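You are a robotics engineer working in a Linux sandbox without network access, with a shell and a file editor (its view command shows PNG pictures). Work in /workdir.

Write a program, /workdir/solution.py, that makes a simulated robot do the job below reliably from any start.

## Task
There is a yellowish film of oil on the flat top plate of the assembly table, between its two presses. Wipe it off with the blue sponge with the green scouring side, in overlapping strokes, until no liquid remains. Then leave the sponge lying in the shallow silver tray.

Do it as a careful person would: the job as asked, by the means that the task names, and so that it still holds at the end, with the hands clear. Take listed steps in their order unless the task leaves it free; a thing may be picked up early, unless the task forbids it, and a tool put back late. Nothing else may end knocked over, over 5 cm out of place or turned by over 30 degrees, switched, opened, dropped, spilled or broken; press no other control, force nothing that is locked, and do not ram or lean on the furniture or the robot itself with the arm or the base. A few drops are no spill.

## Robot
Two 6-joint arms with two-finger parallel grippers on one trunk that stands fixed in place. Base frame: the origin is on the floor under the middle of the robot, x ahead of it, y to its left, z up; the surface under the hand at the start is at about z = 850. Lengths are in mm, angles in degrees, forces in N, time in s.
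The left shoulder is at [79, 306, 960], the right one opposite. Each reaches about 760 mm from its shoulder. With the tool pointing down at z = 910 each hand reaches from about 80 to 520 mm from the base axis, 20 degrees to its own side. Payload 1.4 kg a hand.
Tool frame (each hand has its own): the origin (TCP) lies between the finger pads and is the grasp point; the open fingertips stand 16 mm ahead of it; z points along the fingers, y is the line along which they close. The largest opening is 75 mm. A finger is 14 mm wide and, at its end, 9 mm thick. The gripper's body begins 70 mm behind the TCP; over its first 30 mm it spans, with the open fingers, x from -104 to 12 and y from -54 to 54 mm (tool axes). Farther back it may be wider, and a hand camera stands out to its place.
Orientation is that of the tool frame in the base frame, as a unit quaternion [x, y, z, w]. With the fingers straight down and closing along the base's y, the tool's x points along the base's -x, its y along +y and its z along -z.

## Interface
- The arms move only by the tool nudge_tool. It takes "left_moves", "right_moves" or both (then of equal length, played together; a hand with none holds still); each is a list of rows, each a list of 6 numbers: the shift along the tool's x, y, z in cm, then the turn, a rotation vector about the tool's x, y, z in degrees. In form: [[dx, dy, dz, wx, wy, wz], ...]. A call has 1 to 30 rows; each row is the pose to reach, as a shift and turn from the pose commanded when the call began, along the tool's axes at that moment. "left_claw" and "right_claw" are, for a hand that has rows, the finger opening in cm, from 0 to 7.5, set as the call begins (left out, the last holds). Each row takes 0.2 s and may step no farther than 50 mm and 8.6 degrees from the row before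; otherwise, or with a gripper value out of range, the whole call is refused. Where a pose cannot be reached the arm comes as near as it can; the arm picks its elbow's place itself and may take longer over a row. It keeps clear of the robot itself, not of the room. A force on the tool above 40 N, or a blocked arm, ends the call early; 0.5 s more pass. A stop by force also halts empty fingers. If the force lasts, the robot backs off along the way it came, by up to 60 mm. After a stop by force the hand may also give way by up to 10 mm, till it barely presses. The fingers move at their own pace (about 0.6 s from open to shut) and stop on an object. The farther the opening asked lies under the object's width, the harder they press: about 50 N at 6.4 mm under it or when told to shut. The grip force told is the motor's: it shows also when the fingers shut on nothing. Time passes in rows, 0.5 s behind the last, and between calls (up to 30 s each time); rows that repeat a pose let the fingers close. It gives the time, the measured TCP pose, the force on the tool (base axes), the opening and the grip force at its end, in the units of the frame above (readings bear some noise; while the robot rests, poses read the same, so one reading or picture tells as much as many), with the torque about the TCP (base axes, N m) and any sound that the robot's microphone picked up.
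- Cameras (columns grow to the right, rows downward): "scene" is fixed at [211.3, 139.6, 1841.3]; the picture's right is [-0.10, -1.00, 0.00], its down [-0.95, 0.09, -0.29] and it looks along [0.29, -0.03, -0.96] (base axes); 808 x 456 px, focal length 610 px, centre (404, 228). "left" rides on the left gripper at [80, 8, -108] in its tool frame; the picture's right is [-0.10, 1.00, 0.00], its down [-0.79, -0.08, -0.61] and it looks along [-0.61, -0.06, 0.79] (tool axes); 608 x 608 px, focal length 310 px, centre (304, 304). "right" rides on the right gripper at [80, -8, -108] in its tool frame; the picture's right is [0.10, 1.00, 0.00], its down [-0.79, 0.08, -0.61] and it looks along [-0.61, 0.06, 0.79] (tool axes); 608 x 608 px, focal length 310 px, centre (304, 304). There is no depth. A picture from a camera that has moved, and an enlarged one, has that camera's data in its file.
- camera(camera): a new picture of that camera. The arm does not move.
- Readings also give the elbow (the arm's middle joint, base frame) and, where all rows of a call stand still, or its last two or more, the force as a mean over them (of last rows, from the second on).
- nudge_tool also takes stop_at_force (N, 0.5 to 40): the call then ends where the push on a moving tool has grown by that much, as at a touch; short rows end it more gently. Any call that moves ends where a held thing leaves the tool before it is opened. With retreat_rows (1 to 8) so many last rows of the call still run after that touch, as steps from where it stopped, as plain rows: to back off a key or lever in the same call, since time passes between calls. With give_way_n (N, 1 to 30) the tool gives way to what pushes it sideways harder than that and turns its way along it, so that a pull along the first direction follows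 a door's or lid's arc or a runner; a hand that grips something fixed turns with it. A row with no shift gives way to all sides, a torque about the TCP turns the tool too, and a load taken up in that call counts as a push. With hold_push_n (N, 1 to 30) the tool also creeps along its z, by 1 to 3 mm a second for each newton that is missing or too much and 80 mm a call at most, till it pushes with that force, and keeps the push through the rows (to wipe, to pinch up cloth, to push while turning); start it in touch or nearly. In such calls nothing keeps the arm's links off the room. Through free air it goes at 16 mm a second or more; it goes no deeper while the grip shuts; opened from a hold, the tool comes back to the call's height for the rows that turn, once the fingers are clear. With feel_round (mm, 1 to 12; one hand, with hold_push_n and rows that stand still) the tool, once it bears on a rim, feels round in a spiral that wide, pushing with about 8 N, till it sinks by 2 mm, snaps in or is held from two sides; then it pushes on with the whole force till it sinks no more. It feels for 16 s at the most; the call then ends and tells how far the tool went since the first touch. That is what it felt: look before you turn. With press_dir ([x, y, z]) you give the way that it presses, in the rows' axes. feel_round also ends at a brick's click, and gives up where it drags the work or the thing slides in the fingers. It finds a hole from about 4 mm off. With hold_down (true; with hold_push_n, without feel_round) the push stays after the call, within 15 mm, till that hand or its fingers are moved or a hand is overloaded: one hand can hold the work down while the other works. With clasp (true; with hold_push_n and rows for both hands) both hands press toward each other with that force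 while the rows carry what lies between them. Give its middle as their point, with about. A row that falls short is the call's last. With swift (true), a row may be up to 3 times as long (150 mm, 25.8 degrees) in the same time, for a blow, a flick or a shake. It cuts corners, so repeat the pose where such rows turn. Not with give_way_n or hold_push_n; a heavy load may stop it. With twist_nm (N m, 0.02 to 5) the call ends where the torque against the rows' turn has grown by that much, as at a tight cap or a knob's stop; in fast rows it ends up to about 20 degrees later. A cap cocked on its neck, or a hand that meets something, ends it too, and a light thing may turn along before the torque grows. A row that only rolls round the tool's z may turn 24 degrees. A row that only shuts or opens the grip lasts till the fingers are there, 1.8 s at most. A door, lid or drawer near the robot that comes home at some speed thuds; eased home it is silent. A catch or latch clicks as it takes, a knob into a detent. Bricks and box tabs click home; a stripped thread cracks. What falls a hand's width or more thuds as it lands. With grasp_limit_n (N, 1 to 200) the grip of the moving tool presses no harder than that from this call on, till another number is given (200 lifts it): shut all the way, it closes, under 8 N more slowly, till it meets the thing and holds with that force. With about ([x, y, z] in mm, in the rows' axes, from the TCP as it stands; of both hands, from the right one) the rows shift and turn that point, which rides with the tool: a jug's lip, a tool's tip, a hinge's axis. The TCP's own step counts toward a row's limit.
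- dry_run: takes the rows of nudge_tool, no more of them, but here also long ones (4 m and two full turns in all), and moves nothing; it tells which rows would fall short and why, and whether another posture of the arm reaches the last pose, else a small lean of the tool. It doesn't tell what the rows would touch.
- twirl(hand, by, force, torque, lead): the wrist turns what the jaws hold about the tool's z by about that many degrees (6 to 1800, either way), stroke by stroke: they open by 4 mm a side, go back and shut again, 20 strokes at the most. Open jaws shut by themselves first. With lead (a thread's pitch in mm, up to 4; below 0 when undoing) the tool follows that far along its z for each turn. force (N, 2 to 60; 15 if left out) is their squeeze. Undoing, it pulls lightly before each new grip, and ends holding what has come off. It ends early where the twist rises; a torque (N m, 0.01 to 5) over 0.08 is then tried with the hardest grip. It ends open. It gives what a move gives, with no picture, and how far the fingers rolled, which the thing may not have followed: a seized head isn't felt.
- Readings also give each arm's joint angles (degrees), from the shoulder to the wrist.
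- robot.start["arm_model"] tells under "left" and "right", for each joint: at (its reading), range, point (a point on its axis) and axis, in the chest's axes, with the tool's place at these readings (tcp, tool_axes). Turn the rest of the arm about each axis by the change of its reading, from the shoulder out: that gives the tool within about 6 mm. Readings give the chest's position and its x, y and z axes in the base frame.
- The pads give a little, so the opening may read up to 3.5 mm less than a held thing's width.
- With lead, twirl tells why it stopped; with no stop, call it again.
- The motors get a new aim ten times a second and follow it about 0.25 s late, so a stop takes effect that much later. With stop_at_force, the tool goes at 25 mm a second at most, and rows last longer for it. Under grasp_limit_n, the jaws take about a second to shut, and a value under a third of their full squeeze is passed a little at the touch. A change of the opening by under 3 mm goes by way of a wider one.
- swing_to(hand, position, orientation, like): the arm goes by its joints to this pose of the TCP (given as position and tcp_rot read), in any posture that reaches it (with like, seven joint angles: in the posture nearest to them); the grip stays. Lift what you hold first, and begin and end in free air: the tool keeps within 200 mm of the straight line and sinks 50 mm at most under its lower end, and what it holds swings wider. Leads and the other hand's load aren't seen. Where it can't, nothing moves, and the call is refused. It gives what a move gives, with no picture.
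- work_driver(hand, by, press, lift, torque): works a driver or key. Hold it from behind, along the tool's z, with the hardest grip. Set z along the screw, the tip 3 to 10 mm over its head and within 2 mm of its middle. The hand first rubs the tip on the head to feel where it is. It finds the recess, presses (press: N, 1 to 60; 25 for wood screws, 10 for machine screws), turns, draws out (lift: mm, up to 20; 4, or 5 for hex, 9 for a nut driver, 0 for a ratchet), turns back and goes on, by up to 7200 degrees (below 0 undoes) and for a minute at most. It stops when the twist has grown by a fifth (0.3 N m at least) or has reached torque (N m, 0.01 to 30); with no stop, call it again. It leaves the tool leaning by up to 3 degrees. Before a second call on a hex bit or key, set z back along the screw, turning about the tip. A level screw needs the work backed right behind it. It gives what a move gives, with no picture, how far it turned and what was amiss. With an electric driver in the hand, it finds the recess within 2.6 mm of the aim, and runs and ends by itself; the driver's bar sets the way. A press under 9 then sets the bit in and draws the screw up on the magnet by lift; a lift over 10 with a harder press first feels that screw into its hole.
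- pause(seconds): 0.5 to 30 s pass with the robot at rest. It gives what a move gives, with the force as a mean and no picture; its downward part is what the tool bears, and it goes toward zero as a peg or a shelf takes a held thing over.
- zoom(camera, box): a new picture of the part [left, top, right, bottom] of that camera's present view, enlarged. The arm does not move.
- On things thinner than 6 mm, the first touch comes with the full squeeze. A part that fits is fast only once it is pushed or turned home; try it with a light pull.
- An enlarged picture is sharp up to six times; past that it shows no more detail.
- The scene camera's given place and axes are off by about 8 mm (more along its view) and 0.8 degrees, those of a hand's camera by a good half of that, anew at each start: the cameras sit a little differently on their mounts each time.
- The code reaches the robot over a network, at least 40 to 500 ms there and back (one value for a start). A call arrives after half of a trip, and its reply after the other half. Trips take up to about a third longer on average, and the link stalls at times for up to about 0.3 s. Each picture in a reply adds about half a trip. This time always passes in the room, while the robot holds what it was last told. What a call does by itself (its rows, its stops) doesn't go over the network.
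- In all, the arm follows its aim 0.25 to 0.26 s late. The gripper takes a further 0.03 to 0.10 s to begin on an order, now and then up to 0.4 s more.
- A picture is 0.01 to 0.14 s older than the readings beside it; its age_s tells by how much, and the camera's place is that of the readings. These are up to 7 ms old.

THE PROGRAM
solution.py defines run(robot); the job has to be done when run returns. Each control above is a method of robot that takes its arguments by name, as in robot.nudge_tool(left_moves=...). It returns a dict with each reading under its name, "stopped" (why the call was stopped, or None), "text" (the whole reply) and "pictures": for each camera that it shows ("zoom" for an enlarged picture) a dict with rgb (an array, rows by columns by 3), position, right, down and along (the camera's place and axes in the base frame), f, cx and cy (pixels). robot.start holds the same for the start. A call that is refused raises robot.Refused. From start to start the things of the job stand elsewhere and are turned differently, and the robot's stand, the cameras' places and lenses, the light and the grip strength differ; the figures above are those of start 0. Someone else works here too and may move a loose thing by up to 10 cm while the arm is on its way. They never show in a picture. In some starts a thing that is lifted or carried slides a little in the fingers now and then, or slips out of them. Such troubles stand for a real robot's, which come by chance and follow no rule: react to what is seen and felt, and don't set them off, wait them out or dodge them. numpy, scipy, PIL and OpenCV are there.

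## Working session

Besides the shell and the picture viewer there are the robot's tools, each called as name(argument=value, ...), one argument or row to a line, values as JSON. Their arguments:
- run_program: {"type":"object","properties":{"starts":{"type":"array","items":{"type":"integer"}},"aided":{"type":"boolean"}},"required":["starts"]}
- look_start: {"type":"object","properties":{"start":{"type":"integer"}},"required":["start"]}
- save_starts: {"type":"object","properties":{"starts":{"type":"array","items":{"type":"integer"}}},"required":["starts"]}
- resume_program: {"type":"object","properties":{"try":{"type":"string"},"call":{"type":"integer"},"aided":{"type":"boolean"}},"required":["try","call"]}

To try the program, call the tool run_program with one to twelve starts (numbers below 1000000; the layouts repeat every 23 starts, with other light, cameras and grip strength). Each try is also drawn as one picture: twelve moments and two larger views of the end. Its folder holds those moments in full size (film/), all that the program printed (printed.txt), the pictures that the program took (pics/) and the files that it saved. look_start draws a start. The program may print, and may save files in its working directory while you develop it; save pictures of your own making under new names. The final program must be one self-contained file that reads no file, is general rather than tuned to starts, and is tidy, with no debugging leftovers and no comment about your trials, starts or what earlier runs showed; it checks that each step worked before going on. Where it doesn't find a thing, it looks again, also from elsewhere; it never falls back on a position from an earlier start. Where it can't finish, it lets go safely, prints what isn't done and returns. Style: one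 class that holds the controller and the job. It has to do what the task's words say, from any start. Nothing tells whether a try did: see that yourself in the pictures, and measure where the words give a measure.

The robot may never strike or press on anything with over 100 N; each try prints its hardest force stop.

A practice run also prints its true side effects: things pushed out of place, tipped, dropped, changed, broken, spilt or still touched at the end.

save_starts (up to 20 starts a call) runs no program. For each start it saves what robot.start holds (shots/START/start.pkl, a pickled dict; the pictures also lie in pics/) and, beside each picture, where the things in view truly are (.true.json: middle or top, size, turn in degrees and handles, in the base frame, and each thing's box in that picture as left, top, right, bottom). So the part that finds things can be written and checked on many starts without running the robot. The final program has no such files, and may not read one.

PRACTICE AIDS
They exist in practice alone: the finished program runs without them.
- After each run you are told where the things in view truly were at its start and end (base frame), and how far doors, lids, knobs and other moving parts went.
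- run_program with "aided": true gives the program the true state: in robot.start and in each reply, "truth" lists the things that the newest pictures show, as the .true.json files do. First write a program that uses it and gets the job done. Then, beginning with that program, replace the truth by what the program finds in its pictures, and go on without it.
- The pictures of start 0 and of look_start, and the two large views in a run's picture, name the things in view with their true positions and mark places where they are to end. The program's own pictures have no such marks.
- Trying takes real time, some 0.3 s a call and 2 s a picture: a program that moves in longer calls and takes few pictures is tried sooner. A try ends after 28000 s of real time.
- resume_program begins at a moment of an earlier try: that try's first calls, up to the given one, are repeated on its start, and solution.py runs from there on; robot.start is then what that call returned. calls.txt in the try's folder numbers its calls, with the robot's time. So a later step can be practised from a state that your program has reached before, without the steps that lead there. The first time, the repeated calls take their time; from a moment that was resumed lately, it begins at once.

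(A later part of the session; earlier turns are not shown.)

run_program(
  starts=[17,10,2,1],
  aided=true,
)

```text
start 17: the program ran to its end; ended at 218 s after 85 calls; force stops 0; side effects: none; picture: runs/021_start17/film.png
truly, at the start (base frame, mm): sponge middle [501.0, 54.0, 866.0]; weighing tray top [701.0, 45.0, 854.0], turned 147.0 degrees; right press ram middle [778.0, -336.0, 948.0], slid to 0.0 (shut 0.0, open 50.0); weighing tray middle [701.0, 45.0, 858.0], turned 147.0 degrees
truly, at the end (base frame, mm): sponge middle [639.0, 80.0, 870.0]; weighing tray top [701.0, 45.0, 854.0], turned 147.0 degrees
truly, parts that move: right press ram slides from 0 (shut) to 50 (open) mm: 0 at the start, 0 to 0 on the way, 0 at the end; left press ram slides from 0 (shut) to 50 (open) mm: 0 at the start, 0 to 0 on the way, 0 at the end
The oil is wiped off.
The sponge lies in the tray.

start 10: the program ran to its end; ended at 326 s after 131 calls; force stops 0; side effects: none; picture: runs/021_start10/film.png
truly, at the start (base frame, mm): sponge middle [543.0, 105.0, 866.0]; weighing tray top [701.0, -157.0, 854.0], turned -128.0 degrees; weighing tray middle [701.0, -157.0, 858.0], turned -128.0 degrees
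truly, at the end (base frame, mm): sponge middle [723.0, -117.0, 870.0]; weighing tray top [700.0, -155.0, 854.0], turned -128.0 degrees
truly, parts that move: left press ram slides from 0 (shut) to 50 (open) mm: 0 at the start, 0 to 0 on the way, 0 at the end; right press ram slides from 0 (shut) to 50 (open) mm: 0 at the start, 0 to 0 on the way, 0 at the end
Trying anew: the right arm was stopped: stopped in row 4 (right hand): the held thing left the tool; the commanded pose is now the measured one.
Trying anew: the right arm was stopped: stopped in row 4 (right hand): the held thing left the tool; the commanded pose is now the measured one.
The oil is wiped off.
The sponge lies in the tray.

start 2: the program ran to its end; ended at 190 s after 78 calls; force stops 0; side effects: none; picture: runs/021_start2/film.png
truly, at the start (base frame, mm): sponge middle [502.0, -33.0, 866.0]; weighing tray top [768.0, -217.0, 854.0], turned 97.0 degrees; weighing tray middle [768.0, -217.0, 858.0], turned 97.0 degrees; right press ram middle [778.0, -436.0, 948.0], slid to 0.0 (shut 0.0, open 50.0)
truly, at the end (base frame, mm): sponge middle [760.0, -184.0, 870.0]; weighing tray top [768.0, -217.0, 854.0], turned 97.0 degrees
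truly, parts that move: right press ram slides from 0 (shut) to 50 (open) mm: 0 at the start, 0 to 0 on the way, 0 at the end; left press ram slides from 0 (shut) to 50 (open) mm: 0 at the start, 0 to 0 on the way, 0 at the end
The oil is wiped off.
The sponge lies in the tray.

start 1: the program ran to its end; ended at 471 s after 183 calls; force stops 0; side effects: none; picture: runs/021_start1/film.png
truly, at the start (base frame, mm): sponge middle [454.0, 110.0, 866.0]; weighing tray top [658.0, -46.0, 854.0], turned -131.0 degrees; weighing tray middle [658.0, -46.0, 858.0], turned -131.0 degrees; right press ram middle [728.0, -286.0, 948.0], slid to 0.0 (shut 0.0, open 50.0); left press ram middle [745.0, 180.0, 950.0], slid to 0.0 (shut 0.0, open 50.0)
truly, at the end (base frame, mm): sponge middle [637.0, -73.0, 870.0]; weighing tray top [658.0, -46.0, 854.0], turned -131.0 degrees; left press ram middle [745.0, 180.0, 950.0], slid to 0.0 (shut 0.0, open 50.0); left closing rod middle [598.0, -617.0, 981.0], turned to -0.0 degrees (shut 0.0, open 80.0)
truly, parts that move: right press ram slides from 0 (shut) to 50 (open) mm: 0 at the start, 0 to 0 on the way, 0 at the end; left press ram slides from 0 (shut) to 50 (open) mm: 0 at the start, 0 to 0 on the way, 0 at the end; left closing rod turns from 0 (shut) to 80 (open) degrees: -0 at the start, -0 to -0 on the way, -0 at the end
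Checking the grip: the right arm was stopped: stopped in row 2 (right hand): the held thing left the tool; the commanded pose is now the measured one.
Checking the grip: the right arm was stopped: stopped in row 3 (right hand): the held thing left the tool; the commanded pose is now the measured one.
Checking the grip: the right arm was stopped: stopped in row 5 (right hand): the held thing left the tool; the commanded pose is now the measured one.
Checking the grip: the right arm was stopped: stopped in row 5 (right hand): the held thing left the tool; the commanded pose is now the measured one.
Checking the grip: the right arm was stopped: stopped in row 1 (right hand): the held thing left the tool; the commanded pose is now the measured one.
Checking the grip: the right arm was stopped: stopped in row 3 (right hand): the held thing left the tool; the commanded pose is now the measured one.
Checking the grip: the right arm was stopped: stopped in row 3 (right hand): the held thing left the tool; the commanded pose is now the measured one.
Checking the grip: the right arm was stopped: stopped in row 3 (right hand): the held thing left the tool; the commanded pose is now the measured one.
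Trying anew: the right arm was stopped: stopped in row 2 (right hand): the held thing left the tool; the commanded pose is now the measured one.
The oil is wiped off.
The sponge lies in the tray.
```

```bash
cd /workdir/runs; grep -v " send " 021_start1/dbg.txt | cut -c1-230 | sed -n 14,125p
```

```text
 59.4    follow r err [ 0.8 -0.4 -0.6  0.2  0.3 -0.2] press  F [0.0, 1.1, 1.0] true [454.  110.  866.   83.6 882. ]
 59.4   travel r want [ 210.  -380.   978.1   11.4    0.    19.1] err [ 0.8 -0.4 -0.6  0.2  0.3 -0.2] room 73
 60.4  park r 
 60.4  locate_sponge   [453.  115.3  84. ] true [454.  110.  866.   83.6 882. ] margin -246.6 truemargin -249.3
 60.4  accept   off [ 0.1  0.  -0.  -1.8  1.9 -0.7] shift [-12.7  10.8   0. ] resid (array([ 0., -0.,  0.]), array([0. , 0.5, 0.3]))
 60.4 register r 
 60.4 locate_tray   [655.  -38.8  49.5] true [ 658.  -46. -131.]
 60.4 locate_sponge   [453.  115.3  84. ] true [454.  110.  866.   83.6 882. ] margin -246.6 truemargin -249.3
 60.4 plan_place r [631.6 -65.4 877.   46.8  -0.   44. ] price 0.0
 60.4 plan_place l [614.9 -42.1 881.  -40.4   4.2  49.9] price 7.5
 76.8   follow r err [-0.3  0.8  4.1  0.  -0.3  0.2] press  F [-5.2, -3.5, -1.1] true [454.  110.  866.   83.6 882. ]
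 78.1  travel r want [448.8  75.5 928.   84.    0.   44. ] err [-0.3  0.5  3.   0.  -0.2  0.1] room 35
 78.1  sight r err [-1.9  2.1 -0.2] [-0.3  0.4  0.6] true [454.  110.  866.   83.6 882. ]
 78.1  accept   off [ 0.1  0.  -0.  -2.1  2.  -0.5] shift [-12.5   8.7   0. ] resid (array([-0.1,  0.1,  0. ]), array([-0.2,  0.3,  0.3]))
 80.4   follow r err [-0.7 -0.9 -2.8 -0.  -0.1 -0.2] press  F [-4.3, -4.4, 0.3] true [454.  110.  866.   83.6 882. ]
 85.5  go r want [449.9  85.4 906.   84.    0.   44. ] err [-1.2  0.3 -0.2  0.1  0.6  0.1] room 25
 85.5  sight r err [0.8 0.1 1.1] [0.2 0.3 0.3] true [454.  110.  866.   83.6 882. ]
 85.5  accept   off [ 0.1  0.1  0.1 -2.3  2.1 -0.4] shift [-13.8   8.8   0. ] resid (array([-0. ,  0.1,  0.1]), array([0.2, 0.2, 0.2]))
 94.7   follow r err [ 0.9 -0.5 -1.2  0.2 -0.  -0. ] press  F [0.1, -0.2, 1.6] true [454.  110.  866.   83.6 882. ]
 94.7  go r want [450.3  89.4 873.   84.    0.   44. ] err [ 0.9 -0.5 -1.2  0.2 -0.  -0. ] room 29
 97.3 pick r 
100.2  follow r err [-0.9  0.8  6.2  0.  -0.1  0.1] press  F [0.2, 0.1, -1.8] true [452.  108.  910.   84.9 927. ]
Checking the grip: the right arm was stopped: stopped in row 2 (right hand): the held thing left the tool; the commanded pose is now the measured one.
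101.5 check_grip r off [ 3.9  1.4 -1.2] rot [0.8 0.7 0.2] grip 54.4/7.7 believed [450.6 114.7 904.7  84.8   0.7   0.1] true [451.  108.  906.   84.2 923. ]
113.5   follow r err [ 1.4  0.9  2.8 -0.1  0.5  0.6] press  F [-0.9, -1.3, -0.1] true [ 432.  -118.   911.    20.3  927. ]
113.5  travel r want [ 403.5 -125.5  912.3   19.2   -0.7   43.8] err [ 1.4  0.9  2.8 -0.1  0.5  0.6] room 41
116.5  follow r err [-0.2 -2.2 -3.5 -0.3 -0.4 -0.5] press  F [3.6, 2.1, 0.9] true [ 431.  -122.   866.    20.3  883. ]
118.9  follow r err [-2.9 -1.4 -4.8  0.1 -0.1 -1. ] press (0, 3.0) F [2.1, 1.8, 1.1] true [ 429.  -122.   866.    20.3  882. ]
Checking the grip: the right arm was stopped: stopped in row 3 (right hand): the held thing left the tool; the commanded pose is now the measured one.
144.5  follow r err [-2.6 -0.8 -5.1  0.6  0.9 -0.8] press  F [-0.3, -0.7, -2.4] true [414.  -44.  907.   18.8 925. ]
145.8 go r want [389.2 -47.  914.6  16.6  -4.6  43.6] err [-0.2  1.8  0.7  0.4  0.6  0.1] room 82
145.8 check_grip r off [2.7 0.6 3.7] rot [-0.2  1.3  0.2] grip 55.3/3.9 believed [416.4 -36.5 911.9  16.8  -2.7  -0.1] true [417.  -41.  913.   18.2 931. ]
149.9   follow r err [-3.4  0.5 -5.4  1.   0.8 -1.2] press  F [0.8, 1.8, -0.7] true [ 419.  -118.   901.    16.8  918. ]
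151.1  travel r want [ 394.9 -123.5  907.4   15.2   -1.3   43.8] err [ 1.1 -0.5  0.5  0.2 -0.2 -0.1] room 44
153.6  follow r err [-0.5  0.1 -2.5 -0.1 -0.4 -0.6] press  F [0.8, -0.1, 1.7] true [ 423.  -120.   866.    14.8  883. ]
155.4  follow r err [-4.2 -0.2 -4.   0.3 -0.  -0.8] press (0, 3.0) F [3.8, 1.1, -0.3] true [ 420.  -119.   866.    17.6  882. ]
Checking the grip: the right arm was stopped: stopped in row 5 (right hand): the held thing left the tool; the commanded pose is now the measured one.
159.7  follow r err [-0.6 -0.2  3.   0.1  0.2  0.5] press  F [1.4, -1.2, -2.1] true [ 412.  -119.   912.    15.4  929. ]
159.7 go r want [ 384.1 -120.9  910.    13.1   -4.9   43.3] err [-0.6 -0.2  3.   0.1  0.2  0.5] room 50
159.7 check_grip r off [3.1 0.2 3.5] rot [-1.1  1.   0.3] grip 55.3/3.8 believed [ 411.8 -114.7  909.4   12.    -3.8    0.3] true [ 412.  -119.   912.    15.4  929. ]
162.4   follow r err [-4.2  1.6 -4.5 -0.   0.5 -0.9] press  F [-1.9, 0.1, 0.8] true [ 418.  -117.   902.    15.4  919. ]
163.7  travel r want [ 394.7 -123.6  907.7   16.1   -1.    43.7] err [ 0.5  0.6 -1.  -0.1  0.6 -0. ] room 45
166.1  follow r err [-1.1  0.9  0.5 -0.1 -0.3 -0.2] press  F [0.9, -0.4, 1.8] true [ 422.  -119.   869.    16.8  886. ]
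167.9  follow r err [-3.7 -1.3 -4.6  0.2 -0.5 -0.9] press (0, 3.0) F [1.0, 0.9, 2.6] true [ 419. -120.  866.   18.  882.]
Checking the grip: the right arm was stopped: stopped in row 5 (right hand): the held thing left the tool; the commanded pose is now the measured one.
171.0  follow r err [ 0.2 -0.2  0.3 -0.2 -0.2  0.1] press  F [0.2, 0.4, -1.2] true [ 419.  -112.   867.    13.6  883. ]
171.0 set_down r 
176.6  follow r err [ 0.6  0.8  2.1 -0.  -0.6  0.4] press  F [1.0, -1.0, -1.8] true [ 419.  -113.   866.    14.8  882. ]
176.6 let_go r 
188.2   follow r err [ 0.6 -5.7  0.4  0.5 -0.9 -1.7] press  F [-1.5, -0.3, -1.6] true [ 419.  -113.   866.    14.8  882. ]
188.2  travel r want [ 210.  -380.   978.6   10.6    0.    20.7] err [ 0.6 -5.7  0.4  0.5 -0.9 -1.7] room 76
189.3 park r 
189.3 locate_tray   [655.  -38.8  49.5] true [ 658.  -46. -131.]
189.3 locate_sponge   [ 418.  -105.7   15. ] true [ 419.  -113.   866.    14.8  882. ] margin -146.8 truemargin -149.3
189.3 plan_place r [628.3 -70.  877.   47.   -0.   44. ] price 0.0
189.3 plan_place l [601.5 -58.2 880.6 -40.6   0.2  49.6] price 7.7
203.8   follow r err [ 2.1  0.9  7.9 -0.9 -0.   1.3] press  F [0.8, -1.8, 0.9] true [ 419.  -113.   866.    14.8  882. ]
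205.0  travel r want [ 379.4 -116.1  928.    15.     0.    44. ] err [ 0.4 -1.1  0.2 -1.  -0.2  0.1] room 37
205.0  sight r err [-0.5 -4.8 -1.8] [-0.5  0.3 -0.7] true [ 419.  -113.   866.    14.8  882. ]
205.0  accept   off [-0.   0.3 -0.4 -2.2  1.7 -0.3] shift [-14.9  11.    0. ] resid (array([ 0. , -0.5, -0.2]), array([-0. ,  0.3, -0.7]))
207.4   follow r err [-0.7  0.5  0.2 -0.   0.  -0. ] press  F [-0.5, 0.0, 1.3] true [ 419.  -113.   866.    14.8  882. ]
207.4  go r want [ 389.  -113.5  906.    15.     0.    44. ] err [-0.7  0.5  0.2 -0.   0.  -0. ] room 45
207.4  sight r err [ 0.2 -0.7 -0.6] [-0.1  0.1 -0.8] true [ 419.  -113.   866.    14.8  882. ]
207.4  accept   off [-0.   0.3 -0.5 -2.1  1.8 -0.4] shift [-15.2  11.2   0. ] resid (array([ 0.1, -0.5, -0.3]), array([-0.2,  0.1, -0.7]))
210.5   follow r err [-0.5  0.4  0.7  0.  -0.2 -0. ] press  F [0.0, 0.9, 1.7] true [ 419.  -113.   866.    14.8  882. ]
210.5  go r want [ 392.9 -112.5  873.    15.     0.    44. ] err [-0.5  0.4  0.7  0.  -0.2 -0. ] room 43
213.0 pick r 
216.0  follow r err [ 0.2 -1.9 -2.1 -0.3 -0.2 -0. ] press  F [1.5, 0.0, -1.5] true [ 416.  -116.   900.    14.3  917. ]
216.0 go r want [ 388.6 -113.   911.2   15.2    0.2   44.5] err [ 0.2 -1.9 -2.1 -0.3 -0.2 -0. ] room 51
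216.0 check_grip r off [-0.4 -0.1 -2.3] rot [-1.1 -0.1 -0.7] grip 53.0/4.1 believed [ 413.7 -108.4  900.1   13.8   -0.2   -0.3] true [ 416.  -116.   901.    14.2  917. ]
219.0   follow r err [ 0.1 -0.3 -0.8  0.1 -0.2 -0.3] press  F [-5.1, -2.9, 0.0] true [ 425.  -122.   904.    15.6  920. ]
219.0  travel r want [ 397.8 -122.4  913.    16.1    0.1   44.7] err [ 0.1 -0.3 -0.8  0.1 -0.2 -0.3] room 43
222.1  follow r err [-0.4  0.4  0.9  0.1  0.5  0.2] press  F [0.6, 0.4, 1.6] true [ 424.  -122.   867.    15.6  884. ]
224.4  follow r err [-2.1 -0.1 -2.2  0.2 -0.1 -0.3] press (0, 3.0) F [-0.8, -1.6, 3.1] true [ 423.  -123.   866.    16.2  882. ]
253.4  follow r err [-3.6  2.4 -4.2  0.6  0.6 -0.4] press (3.0, 3.0) F [-1.2, 0.3, 0.7] true [ 421. -118.  866.   15.  882.]
255.7  follow r err [1.  1.3 1.7 0.1 0.5 0.7] press (3.0, 0) F [-0.5, 0.9, 0.0] true [ 422. -118.  866.   15.  883.]
259.0   follow r err [-1.4  0.8 -0.7 -0.  -0.1 -0. ] press  F [3.2, 1.3, -1.6] true [ 415.  -120.   907.    16.4  924. ]
259.0  go r want [ 388.9 -120.7  913.6   16.8    1.2   45. ] err [-1.4  0.8 -0.7 -0.  -0.1 -0. ] room 44
259.0  check_grip r off [-0.6  0.   0.8] rot [-0.5 -0.1 -1. ] grip 53.3/3.8 believed [ 411.9 -112.4  907.1   16.3    1.    -0. ] true [ 415.  -120.   908.    16.2  924. ]
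259.0 stroke r 
Checking the grip: the right arm was stopped: stopped in row 1 (right hand): the held thing left the tool; the commanded pose is now the measured one.
260.9 check_grip r off [ 3.8  1.2 -1. ] rot [-0.2  0.  -0.4] grip 57.9/2.1 believed [ 416.2 -111.4  905.8   16.5    1.     0.7] true [ 415.  -120.   908.    16.4  925. ]
264.2   follow r err [ 0.6 -1.1 -0.1 -0.1 -0.1  0. ] press  F [-4.7, -2.6, 0.2] true [ 422.  -125.   906.    14.2  922. ]
264.2  travel r want [ 394.  -124.4  911.8   15.2   -0.    44.4] err [ 0.6 -1.1 -0.1 -0.1 -0.1  0. ] room 40
267.1  follow r err [ 0.   0.5  0.4 -0.1  0.1  0.3] press  F [0.9, 0.5, 2.5] true [ 422.  -125.   869.    13.6  885. ]
269.5  follow r err [-3.  -2.1 -4.5  0.  -0.4 -1.4] press (0, 3.0) F [-4.7, -3.2, 0.7] true [ 419.  -127.   866.    14.8  882. ]
Checking the grip: the right arm was stopped: stopped in row 3 (right hand): the held thing left the tool; the commanded pose is now the measured one.
274.6  follow r err [-1.3 -0.  -1.3  0.4  0.3  0.2] press  F [1.0, 0.8, -0.3] true [ 412.  -126.   912.    14.6  930. ]
274.6 go r want [ 379.7 -125.   915.6   14.1   -1.5   42. ] err [-1.3 -0.  -1.3  0.4  0.3  0.2] room 43
274.6 check_grip r off [ 7.9 -2.8  5.9] rot [-6.4  1.4  0.8] grip 48.0/10.4 believed [ 411.9 -119.3  912.2    8.     0.1   -0.9] true [ 411.  -126.   913.    10.8  930. ]
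277.5   follow r err [-2.3  1.3 -1.2  0.7  0.4  0.2] press  F [-1.1, 0.0, 1.2] true [ 418.  -119.   904.    22.3  920. ]
277.5  travel r want [ 389.9 -125.2  905.6   21.4   -1.3   43.1] err [-2.3  1.3 -1.2  0.7  0.4  0.2] room 47
279.9  follow r err [ 0.6 -0.7  0.8  0.1  0.2 -0.1] press  F [-0.3, 0.8, 1.0] true [ 421.  -121.   868.    18.6  884. ]
281.8  follow r err [-1.5 -0.3 -2.5  0.3  0.3 -0.4] press (0, 3.0) F [-1.5, -1.4, 3.8] true [ 420.  -122.   866.    21.4  882. ]
Checking the grip: the right arm was stopped: stopped in row 3 (right hand): the held thing left the tool; the commanded pose is now the measured one.
285.7  follow r err [-0.6 -0.6 -1.1  0.1  0.3 -0.7] press  F [-0.8, 0.7, -2.2] true [ 414.  -123.   905.    17.2  922. ]
285.7 go r want [ 383.5 -126.1  907.4   20.2   -3.1   42.3] err [-0.6 -0.6 -1.1  0.1  0.3 -0.7] room 45
285.7 check_grip r off [ 5.3 -0.1  6. ] rot [-2.7  1.4  0.1] grip 55.2/3.7 believed [ 412.3 -116.1  903.9   17.6   -1.4   -2.2] true [ 414.  -123.   905.    17.2  922. ]
288.6   follow r err [-0.3  0.2 -0.3 -0.1  0.8 -0. ] press  F [-1.7, -0.5, -0.8] true [ 433.  -121.   905.    19.4  921. ]
288.6  travel r want [ 402.4 -126.4  905.1   22.7   -1.4   43.9] err [-0.3  0.2 -0.3 -0.1  0.8 -0. ] room 44
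291.1  follow r err [-0.4  0.5 -0.3  0.2  0.1 -0. ] press  F [0.8, -0.5, 2.2] true [ 433.  -122.   867.    18.8  883. ]
293.0  follow r err [-1.1  0.3 -2.2 -0.2  0.  -0.3] press (0, 3.0) F [-2.3, -2.8, 3.4] true [ 433.  -122.   866.    18.6  882. ]
Checking the grip: the right arm was stopped: stopped in row 3 (right hand): the held thing left the tool; the commanded pose is now the measured one.
295.6  follow r err [-0.3  0.6  0.1  0.2  0.   0.2] press  F [1.5, 0.6, -0.8] true [ 434.  -122.   868.    20.6  885. ]
295.6 set_down r 
300.6  follow r err [ 1.6  1.7  1.  -0.1  0.3  0.2] press  F [0.4, -0.7, -1.7] true [ 434.  -123.   866.    18.2  882. ]
300.6 let_go r 
313.3   follow r err [ 1.5 -4.5 -1.6  0.5 -0.4 -1.2] press  F [-1.1, 1.8, -2.1] true [ 434.  -123.   866.    18.2  882. ]
313.3  travel r want [ 214.4 -380.   989.8    8.7    0.    23. ] err [ 1.5 -4.5 -1.6  0.5 -0.4 -1.2] room 77
314.4 park r 
314.4 locate_tray   [655.  -38.8  49.5] true [ 658.  -46. -131.]
314.4 locate_sponge   [ 433.  -114.7   18. ] true [ 434.  -123.   866.    18.2  882. ] margin -144.0 truemargin -147.2
```

View /workdir/runs/021_start1/film.png

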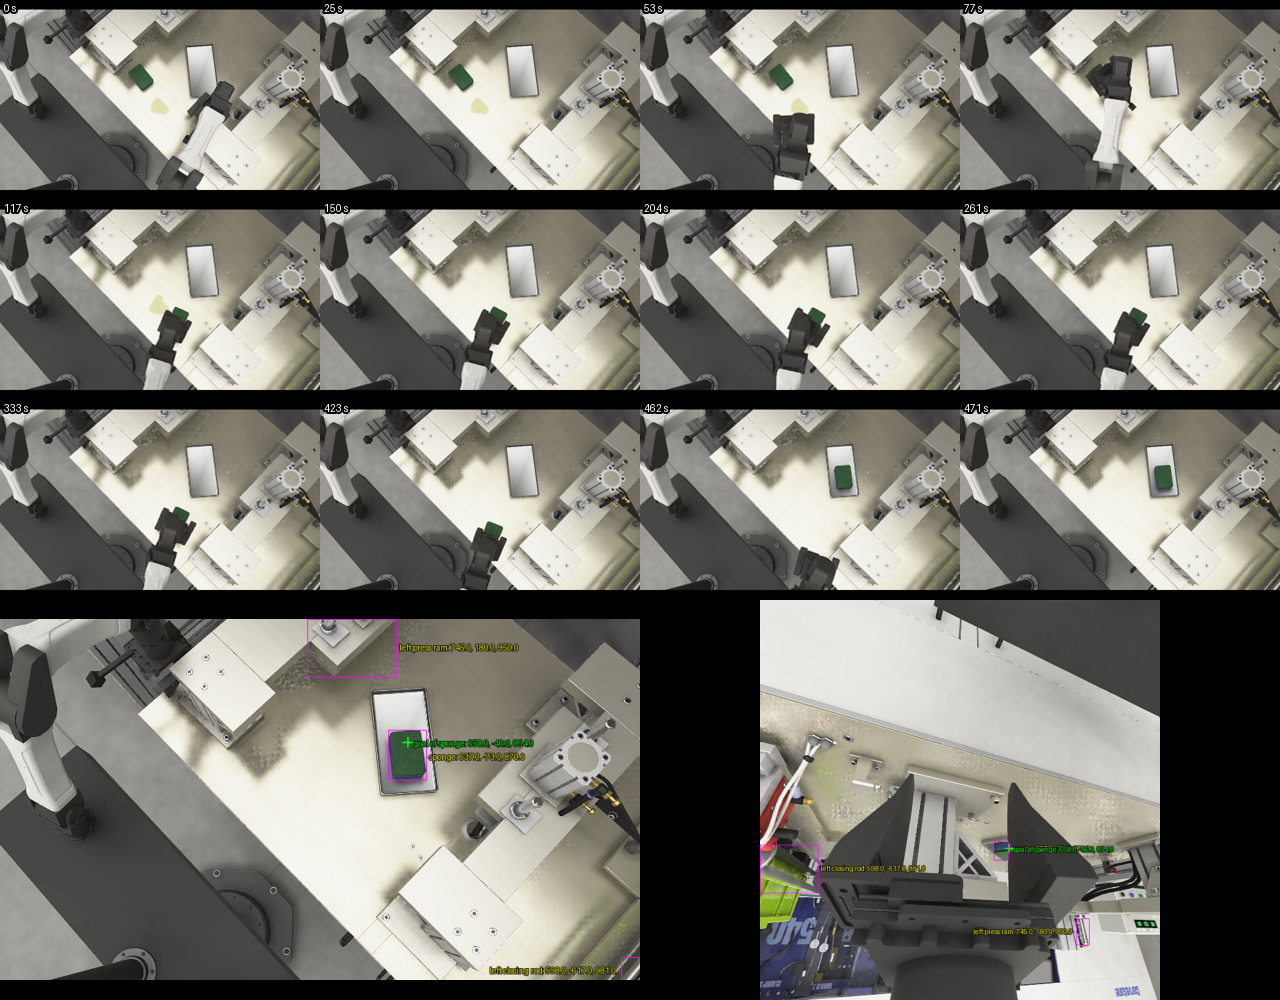

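```bash
cd /workdir/runs; sed -n 30,75p 021_start1/calls.txt | cut -c1-260; grep -v " send " 021_start10/dbg.txt | cut -c1-230 | sed -n 14,140p
```

```text
30 81.7 s nudge_tool
31 82.9 s nudge_tool
32 84.2 s nudge_tool
33 85.5 s nudge_tool
34 85.8 s camera
35 87.4 s nudge_tool
36 88.7 s nudge_tool
37 89.9 s nudge_tool
38 91.1 s nudge_tool
39 92.4 s nudge_tool
40 94.7 s nudge_tool
41 97.3 s nudge_tool
42 100.2 s nudge_tool
43 101.5 s nudge_tool
44 101.8 s camera
45 108.1 s nudge_tool
46 113.5 s nudge_tool
47 116.5 s nudge_tool
48 118.9 s nudge_tool
49 126.1 s nudge_tool
50 133.3 s nudge_tool
51 140.4 s nudge_tool
52 141.9 s nudge_tool
53 144.5 s nudge_tool
54 145.8 s nudge_tool
55 146.2 s camera
56 149.9 s nudge_tool
57 151.1 s nudge_tool
58 153.6 s nudge_tool
59 155.4 s nudge_tool
60 157.1 s nudge_tool
61 159.7 s nudge_tool
62 160.0 s camera
63 162.4 s nudge_tool
64 163.7 s nudge_tool
65 166.1 s nudge_tool
66 167.9 s nudge_tool
67 169.7 s nudge_tool
68 171.0 s nudge_tool
69 173.4 s nudge_tool
70 176.6 s nudge_tool
71 183.0 s nudge_tool
72 188.2 s nudge_tool
73 189.3 s swing_to
74 189.6 s camera
75 190.3 s zoom
 42.2   locate_sponge   [540.   92.3 134. ] true [543.  105.  866.  134.5 882. ] margin -276.9 truemargin -279.0
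 42.2   accept   off [-0.1 -0.1 -0.1 -0.8  0.9 -0.5] shift [-8.1 -9.5  0. ] resid (array([ 0.,  0., -0.]), array([-0.1,  0.3,  0.1]))
 42.2  register r 
 56.5   follow r err [ 0.6 -1.5  0.6 -0.2  0.2  0.1] press  F [-7.3, -3.2, -0.8] true [543.  105.  866.  134.5 882. ]
 56.5  travel r want [539.1  34.3 928.   79.1   0.   51.4] err [ 0.6 -1.5  0.6 -0.2  0.2  0.1] room 68
 56.5  sight r err [ 0.5  1.6 -0.1] [-0.1  0.4  0. ] true [543.  105.  866.  134.5 882. ]
 56.5  accept   off [-0.1 -0.1 -0.  -1.1  0.9 -0.5] shift [ -9.6 -11.5   0. ] resid (array([ 0. ,  0.1, -0. ]), array([0. , 0.2, 0. ]))
 64.2   follow r err [ 1.   0.9  1.3  0.  -0.2  0.1] press  F [-5.0, -4.7, -0.7] true [543.  105.  866.  134.5 882. ]
 64.2  go r want [546.6  73.6 908.   79.1   0.   51.4] err [ 1.   0.9  1.3  0.  -0.2  0.1] room 11
 68.6  follow r err [ 2.6  2.7  4.8 -0.1 -0.6  0.7] press  F [1.9, 0.9, 2.1] true [544.  106.  866.  135.5 882. ]
 70.2  follow r err [ 1.6  1.9  0.4 -0.1 -0.8  0.5] press (0, 3.0) F [3.4, 1.8, 4.9] true [544.  105.  866.  135.5 882. ]
 85.7  follow r err [5.4 5.9 0.7 0.2 1.2 1.2] press (3.0, 3.0) F [3.9, 3.3, 2.3] true [461.   23.  867.   60.9 886. ]
 87.3  follow r err [ 4.8  4.9  3.2 -0.3  1.5  1.7] press (3.0, 0) F [4.2, 3.0, -0.1] true [459.   21.  866.   60.9 883. ]
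 89.3   follow r err [ -1.8  -0.5 -11.6   0.2  -0.6  -0.9] press  F [1.6, -1.6, -2.9] true [457.   19.  866.   56.8 882. ]
 89.3  let_go r 
 89.3 drag   
100.1   follow r err [-1.7  1.3 -4.2 -0.3  0.3 -0.4] press  F [-2.5, 2.7, -2.1] true [457.   19.  866.   56.8 882. ]
100.1  travel r want [ 210.8 -380.   940.    21.     0.     0.2] err [-1.7  1.3 -4.2 -0.3  0.3 -0.4] room 75
100.9 park r 
100.9 locate_tray   [ 695.  -169.8   52. ] true [ 701. -157. -128.]
100.9 locate_sponge   [455.    8.3  57. ] true [457.   19.  866.   56.8 882. ] margin -277.0 truemargin -278.8
100.9 plan_place r [ 696.4 -143.3  884.5   29.3  -13.2   48.9] price 6.6
100.9 plan_place l [ 619.2 -167.2  889.9  -20.5  -22.    59. ] price 775.3
112.0   follow r err [ 1.   0.1  5.3  0.1 -0.9  0.8] press  F [-2.5, -2.7, 0.0] true [457.   19.  866.   56.8 882. ]
113.0  travel r want [433.2 -25.3 928.   57.    0.   44. ] err [-0.5 -0.2 -1.8  0.4 -0.2 -0.1] room 95
113.0  sight r err [-0.6 -4.  -1.5] [-0.6  1.   0.3] true [457.   19.  866.   56.8 882. ]
113.0  accept   off [-0.3  0.1 -0.3 -1.4  0.9 -0.5] shift [-12.5  -8.1   0. ] resid (array([-0. , -0.3, -0.1]), array([-0.4,  0.7,  0.1]))
114.7   follow r err [-2.6 -0.8 -3.5 -0.   0.1 -0.4] press  F [0.7, -0.1, 1.1] true [457.   19.  866.   56.8 882. ]
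116.6  go r want [438.7 -16.9 906.   57.    0.   44. ] err [-0.6  0.2 -0.  -0.1  0.3 -0. ] room 75
116.6  sight r err [ 0.3 -0.4  0.3] [-0.2  0.7  0.2] true [457.   19.  866.   56.8 882. ]
116.6  accept   off [-0.3  0.1 -0.3 -1.5  1.  -0.6] shift [-13.3  -7.6   0. ] resid (array([-0. , -0.3,  0. ]), array([-0.2,  0.6,  0.1]))
118.9   follow r err [ 0.9 -0.2  2.1 -0.1  0.1 -0.2] press  F [0.2, 0.4, 1.4] true [457.   19.  866.   56.8 882. ]
118.9  go r want [440.8 -13.5 873.   57.    0.   44. ] err [ 0.9 -0.2  2.1 -0.1  0.1 -0.2] room 45
Trying anew: the right arm was stopped: stopped in row 4 (right hand): the held thing left the tool; the commanded pose is now the measured one.
124.7  follow r err [ 1.5  0.4 -3.9 -0.2  0.3 -0.5] press  F [0.0, 0.7, -2.4] true [459.   20.  866.   56.8 882. ]
124.7 let_go r 
133.8   follow r err [ 0.1  0.2 -1.5 -0.1  0.1 -0.3] press  F [1.1, 0.1, 0.5] true [459.   20.  866.   56.8 882. ]
133.8  travel r want [ 216.8 -380.   941.6   29.2    0.     4.3] err [ 0.1  0.2 -1.5 -0.1  0.1 -0.3] room 76
134.6 park r 
134.6 locate_tray   [ 695.  -169.8   52. ] true [ 701. -157. -128.]
134.6 locate_sponge   [457.    9.3  57. ] true [459.   20.  866.   56.8 882. ] margin -276.0 truemargin -277.8
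134.6 plan_place r [ 697.  -142.4  884.1   28.   -11.8   49.3] price 6.6
134.6 plan_place l [ 629.9 -153.5  889.9  -56.    22.    59. ] price 1025.0
146.0   follow r err [ 1.7  1.1  0.9 -0.1 -0.   0.3] press  F [-4.5, -2.2, 0.0] true [459.   20.  866.   56.8 882. ]
146.0  travel r want [435.2 -24.3 928.   57.    0.   44. ] err [ 1.7  1.1  0.9 -0.1 -0.   0.3] room 95
146.0  sight r err [-1.  -0.2 -0.1] [-0.4  0.6  0.4] true [459.   20.  866.   56.8 882. ]
146.0  accept   off [-0.2  0.2 -0.3 -1.8  1.1 -0.4] shift [-12.9  -8.8   0. ] resid (array([-0.2, -0.3,  0. ]), array([-0.3,  0.5,  0.3]))
147.8   follow r err [ 1.5  1.8  0.9 -0.1 -0.6  0.6] press  F [0.6, -0.1, 1.8] true [459.   20.  866.   56.8 882. ]
148.7  go r want [440.7 -15.9 906.   57.    0.   44. ] err [ 0.9 -0.5 -0.8 -0.  -0.2  0.1] room 72
148.7  sight r err [ 1.6 -2.1 -0.2] [-0.2  0.5 -0. ] true [459.   20.  866.   56.8 882. ]
148.7  accept   off [-0.4  0.2 -0.3 -1.8  1.  -0.6] shift [-15.6  -5.9   0. ] resid (array([ 0.2, -0.6, -0. ]), array([-0.2,  0.4, -0.1]))
151.1   follow r err [-1.1 -0.9  1.6 -0.1 -0.  -0.3] press  F [-0.3, 0.6, 1.2] true [459.   20.  866.   56.8 882. ]
151.1  go r want [442.8 -12.5 873.   57.    0.   44. ] err [-1.1 -0.9  1.6 -0.1 -0.  -0.3] room 44
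Trying anew: the right arm was stopped: stopped in row 4 (right hand): the held thing left the tool; the commanded pose is now the measured one.
156.7  follow r err [-0.1 -0.5 -5.2  0.2  0.6 -0.7] press  F [-0.6, 0.2, -2.0] true [459.   21.  866.   56.8 882. ]
156.7 let_go r 
165.9   follow r err [-0.3  0.3  0.4  0.1  0.7 -0.6] press  F [-1.4, 2.2, -2.1] true [459.   21.  866.   56.8 882. ]
165.9  travel r want [ 210.  -380.   966.    17.1    0.    16.7] err [-0.3  0.3  0.4  0.1  0.7 -0.6] room 77
166.7 park r 
166.7 locate_tray   [ 695.  -169.8   52. ] true [ 701. -157. -128.]
166.7 locate_sponge   [457.   10.3  57. ] true [459.   21.  866.   56.8 882. ] margin -276.6 truemargin -278.4
166.7 plan_place r [ 697.2 -142.3  884.4   28.5  -12.5   49.8] price 6.8
166.7 plan_place l [ 617.9 -168.8  890.2  -20.5  -22.    59. ] price 1163.2
177.7   follow r err [ 0.7 -1.9  4.1 -0.1 -0.3  0.4] press  F [0.0, -0.2, 2.5] true [459.   21.  866.   56.8 882. ]
178.7  travel r want [435.2 -23.3 928.   57.    0.   44. ] err [-1.2  0.6  0.3  0.5 -0.1  0.2] room 96
178.7  sight r err [-1.6  1.6 -0.1] [-0.3  0.4  0. ] true [459.   21.  866.   56.8 882. ]
178.7  accept   off [-0.2  0.2 -0.3 -2.   1.1 -0.4] shift [-13.6  -9.5   0. ] resid (array([-0.3, -0.1, -0. ]), array([-0.2,  0.4,  0. ]))
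180.7   follow r err [-0.1  0.  -1.4  0.6  0.3 -0.1] press  F [0.2, -1.5, 1.8] true [459.   21.  866.   56.8 882. ]
180.7  go r want [440.7 -14.9 906.   57.    0.   44. ] err [-0.1  0.  -1.4  0.6  0.3 -0.1] room 72
180.7  sight r err [0.  0.2 0.3] [-0.1  0.4  0.2] true [459.   21.  866.   56.8 882. ]
180.7  accept   off [-0.2  0.2 -0.2 -2.   1.1 -0.4] shift [-13.8  -9.5   0. ] resid (array([-0.2,  0. ,  0.1]), array([-0.1,  0.4,  0.2]))
187.1   follow r err [ 1.  -0.7  0.2 -0.3 -0.1 -0.1] press  F [-0.9, -0.2, 1.2] true [459.   21.  866.   56.8 882. ]
187.1  go r want [442.8 -11.5 873.   57.    0.   44. ] err [ 1.  -0.7  0.2 -0.3 -0.1 -0.1] room 43
188.7 pick r 
190.8  follow r err [-1.2 -0.2 -1.5 -0.1 -0.   0.1] press  F [-1.2, -0.8, -2.6] true [455.   18.  901.   56.8 917. ]
190.8 go r want [441.2 -16.8 911.1  56.6  -0.1  44. ] err [-1.2 -0.2 -1.5 -0.1 -0.   0.1] room 77
190.8 check_grip r off [ 0.7  0.7 -1.9] rot [0.1 0.2 0. ] grip 55.7/3.2 believed [454.2   5.6 900.8  56.5   0.    0.1] true [455.   18.  901.   56.8 917. ]
195.2   follow r err [-2.2  1.8  1.2  0.5 -0.1 -0.1] press  F [-4.7, -0.9, -0.4] true [ 558.  -105.   908.    41.4  924. ]
195.2  travel r want [ 539.4 -138.6  912.9   39.9   -0.2   44. ] err [-2.2  1.8  1.2  0.5 -0.1 -0.1] room 32
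197.3  follow r err [-0.3 -0.6 -1.5 -0.1  0.3 -0.3] press  F [-0.1, 0.3, 1.7] true [ 560. -108.  867.   40.  883.]
198.9  follow r err [-1.3 -2.1 -4.5 -0.1  0.3 -0.4] press (0, 3.0) F [-3.7, 0.6, 0.7] true [ 560.  -109.   866.    39.6  882. ]
224.6  follow r err [-3.8  5.5 -1.7  0.6  1.3 -0.1] press (3.0, 3.0) F [-5.1, 0.8, 1.9] true [556. -99. 866.  40. 883.]
226.2  follow r err [2.4 1.5 3.1 0.2 0.3 0.3] press (3.0, 0) F [-4.4, -1.0, 0.7] true [558. -99. 867.  40. 883.]
228.6   follow r err [ 2.5  0.3  1.3 -0.2  0.1  0.3] press  F [-0.1, 1.8, -2.3] true [ 556. -103.  908.   40.  925.]
228.6  go r want [ 533.3 -135.8  913.7   40.7    1.4   44.2] err [ 2.5  0.3  1.3 -0.2  0.1  0.3] room 30
228.6  check_grip r off [ 1.5  0.6 -2.1] rot [-0.5  0.2 -0.5] grip 55.7/3.3 believed [ 556.1 -116.8  906.1   40.     1.7   -0.1] true [ 556. -103.  908.   40.  925.]
228.6 stroke r 
230.7   follow r err [ 0.2 -1.2 -3.5  0.1  0.1 -0.6] press  F [-5.6, -0.9, -0.2] true [ 576.  -120.   903.    33.2  919. ]
230.7  travel r want [ 552.5 -147.8  912.9   32.9   -0.2   44.5] err [ 0.2 -1.2 -3.5  0.1  0.1 -0.6] room 25
230.7 step_aside r 
230.7  oil_in   [(440, array([ 534.2, -114.5])), (56, array([564.9, -96.5]))] view 1.00
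230.7 oil_left   True
235.2   follow r err [0.1 0.  0.5 0.  0.2 0.1] press  F [4.5, 1.7, -1.1] true [ 543.  -150.   907.    21.1  923. ]
235.2  travel r want [ 516.8 -174.9  912.9   20.5   -0.2   44.5] err [0.1 0.  0.5 0.  0.2 0.1] room 10
237.3  follow r err [ 0.9 -0.4  2.3 -0.2 -0.1  0.3] press  F [0.1, 0.6, 1.5] true [ 544.  -152.   872.    20.3  888. ]
238.9  follow r err [-2.3  0.2 -4.4 -0.2  0.1 -0.4] press (0, 3.0) F [1.2, 1.2, 3.5] true [ 541.  -152.   866.    19.7  882. ]
267.8  follow r err [-4.1  8.2 -1.6  0.9  1.1 -0.4] press (3.0, 3.0) F [-5.1, 0.8, 1.8] true [ 538.  -140.   866.    22.9  883. ]
269.4  follow r err [0.6 2.6 1.6 0.4 0.3 0.5] press (3.0, 0) F [-1.4, 0.2, 0.3] true [ 539.  -139.   866.    20.3  882. ]
271.7   follow r err [-2.7 -0.4 -3.3 -0.   0.1 -0.5] press  F [-0.8, 0.2, -3.1] true [ 530.  -142.   903.    21.4  921. ]
271.7  go r want [ 507.2 -166.4  913.6   21.8    1.2   44.5] err [-2.7 -0.4 -3.3 -0.   0.1 -0.5] room 17
271.7  check_grip r off [ 1.3  0.5 -2.4] rot [-0.6 -0.6 -0.8] grip 55.7/3.4 believed [ 529.7 -156.   900.9   21.2    0.6   -0.8] true [ 530.  -142.   903.    21.4  921. ]
271.7 stroke r 
276.4   follow r err [ 1.7  0.3  1.8 -0.2  0.1  0.2] press  F [2.1, 1.6, -0.2] true [ 458.  -143.   908.    23.1  925. ]
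276.4  travel r want [ 430.6 -168.5  913.    23.7    0.6   44.8] err [ 1.7  0.3  1.8 -0.2  0.1  0.2] room 27
276.4 step_aside r 
276.4  oil_in   [] view 1.00
276.4 oil_left   False
276.4  locate_tray   [ 695.  -169.8   52. ] true [ 701. -157. -128.]
276.4  plan_place r [ 695.2 -144.2  886.3   29.2  -12.7   48.7] price 6.7
288.9   follow r err [-1.2  0.8  4.9  0.  -0.2  0.4] press  F [0.2, 0.7, 0.5] true [ 711.  -117.   920.    31.7  943. ]
290.3  travel r want [ 686.9 -146.2  920.3   29.2  -12.7   48.7] err [-1.5  0.5 -0.   0.3 -0.2 -0.4] room 28
290.3  check_grip r off [ 1.5  0.8 -2.4] rot [-0.1  0.  -0.9] grip 55.7/3.3 believed [ 710.3 -132.5  913.    29.4  -12.9    3.4] true [ 711.  -117.   914.    32.3  938. ]
290.3  tray_moved   False (array([ 692. , -169.8,   48. ]), np.float32(0.23051558))
299.2  follow r err [ 6.7  1.1  2.  -0.5 -0.1  1.2] press  F [-3.3, -1.2, -0.7] true [ 727.  -115.   883.    31.7  907. ]
302.2  follow r err [ 1.5 -0.6 -1.5 -0.1 -0.   0.3] press  F [6.4, 2.5, 0.1] true [ 722.  -117.   877.    31.7  900. ]
308.0   follow r err [ 2.7 -0.8  8.2 -0.2  0.   0.7] press  F [-9.3, -1.6, -4.2] true [ 723.  -117.   870.    29.4  886. ]
308.0  let_go r 
308.0 place r 
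324.3   follow r err [ 1.1 -0.8 -0.9 -0.3 -0.9  0.8] press  F [2.6, 0.1, 1.1] true [ 723.  -117.   870.    29.4  886. ]
324.3  travel r want [ 210.  -380.   952.1   19.4    0.    10.1] err [ 1.1 -0.8 -0.9 -0.3 -0.9  0.8] room 73
325.1 park r 
325.1 locate_tray   [ 694.  -167.8   52. ] true [ 700. -155. -128.]
325.1 locate_sponge   [ 718.  -129.7   29. ] true [ 723.  -117.   870.    29.4  886. ] margin 7.0 truemargin 6.5
325.1  oil_in   [] view 1.00
325.1 oil_left   False
The oil is wiped off.
The sponge lies in the tray.
```

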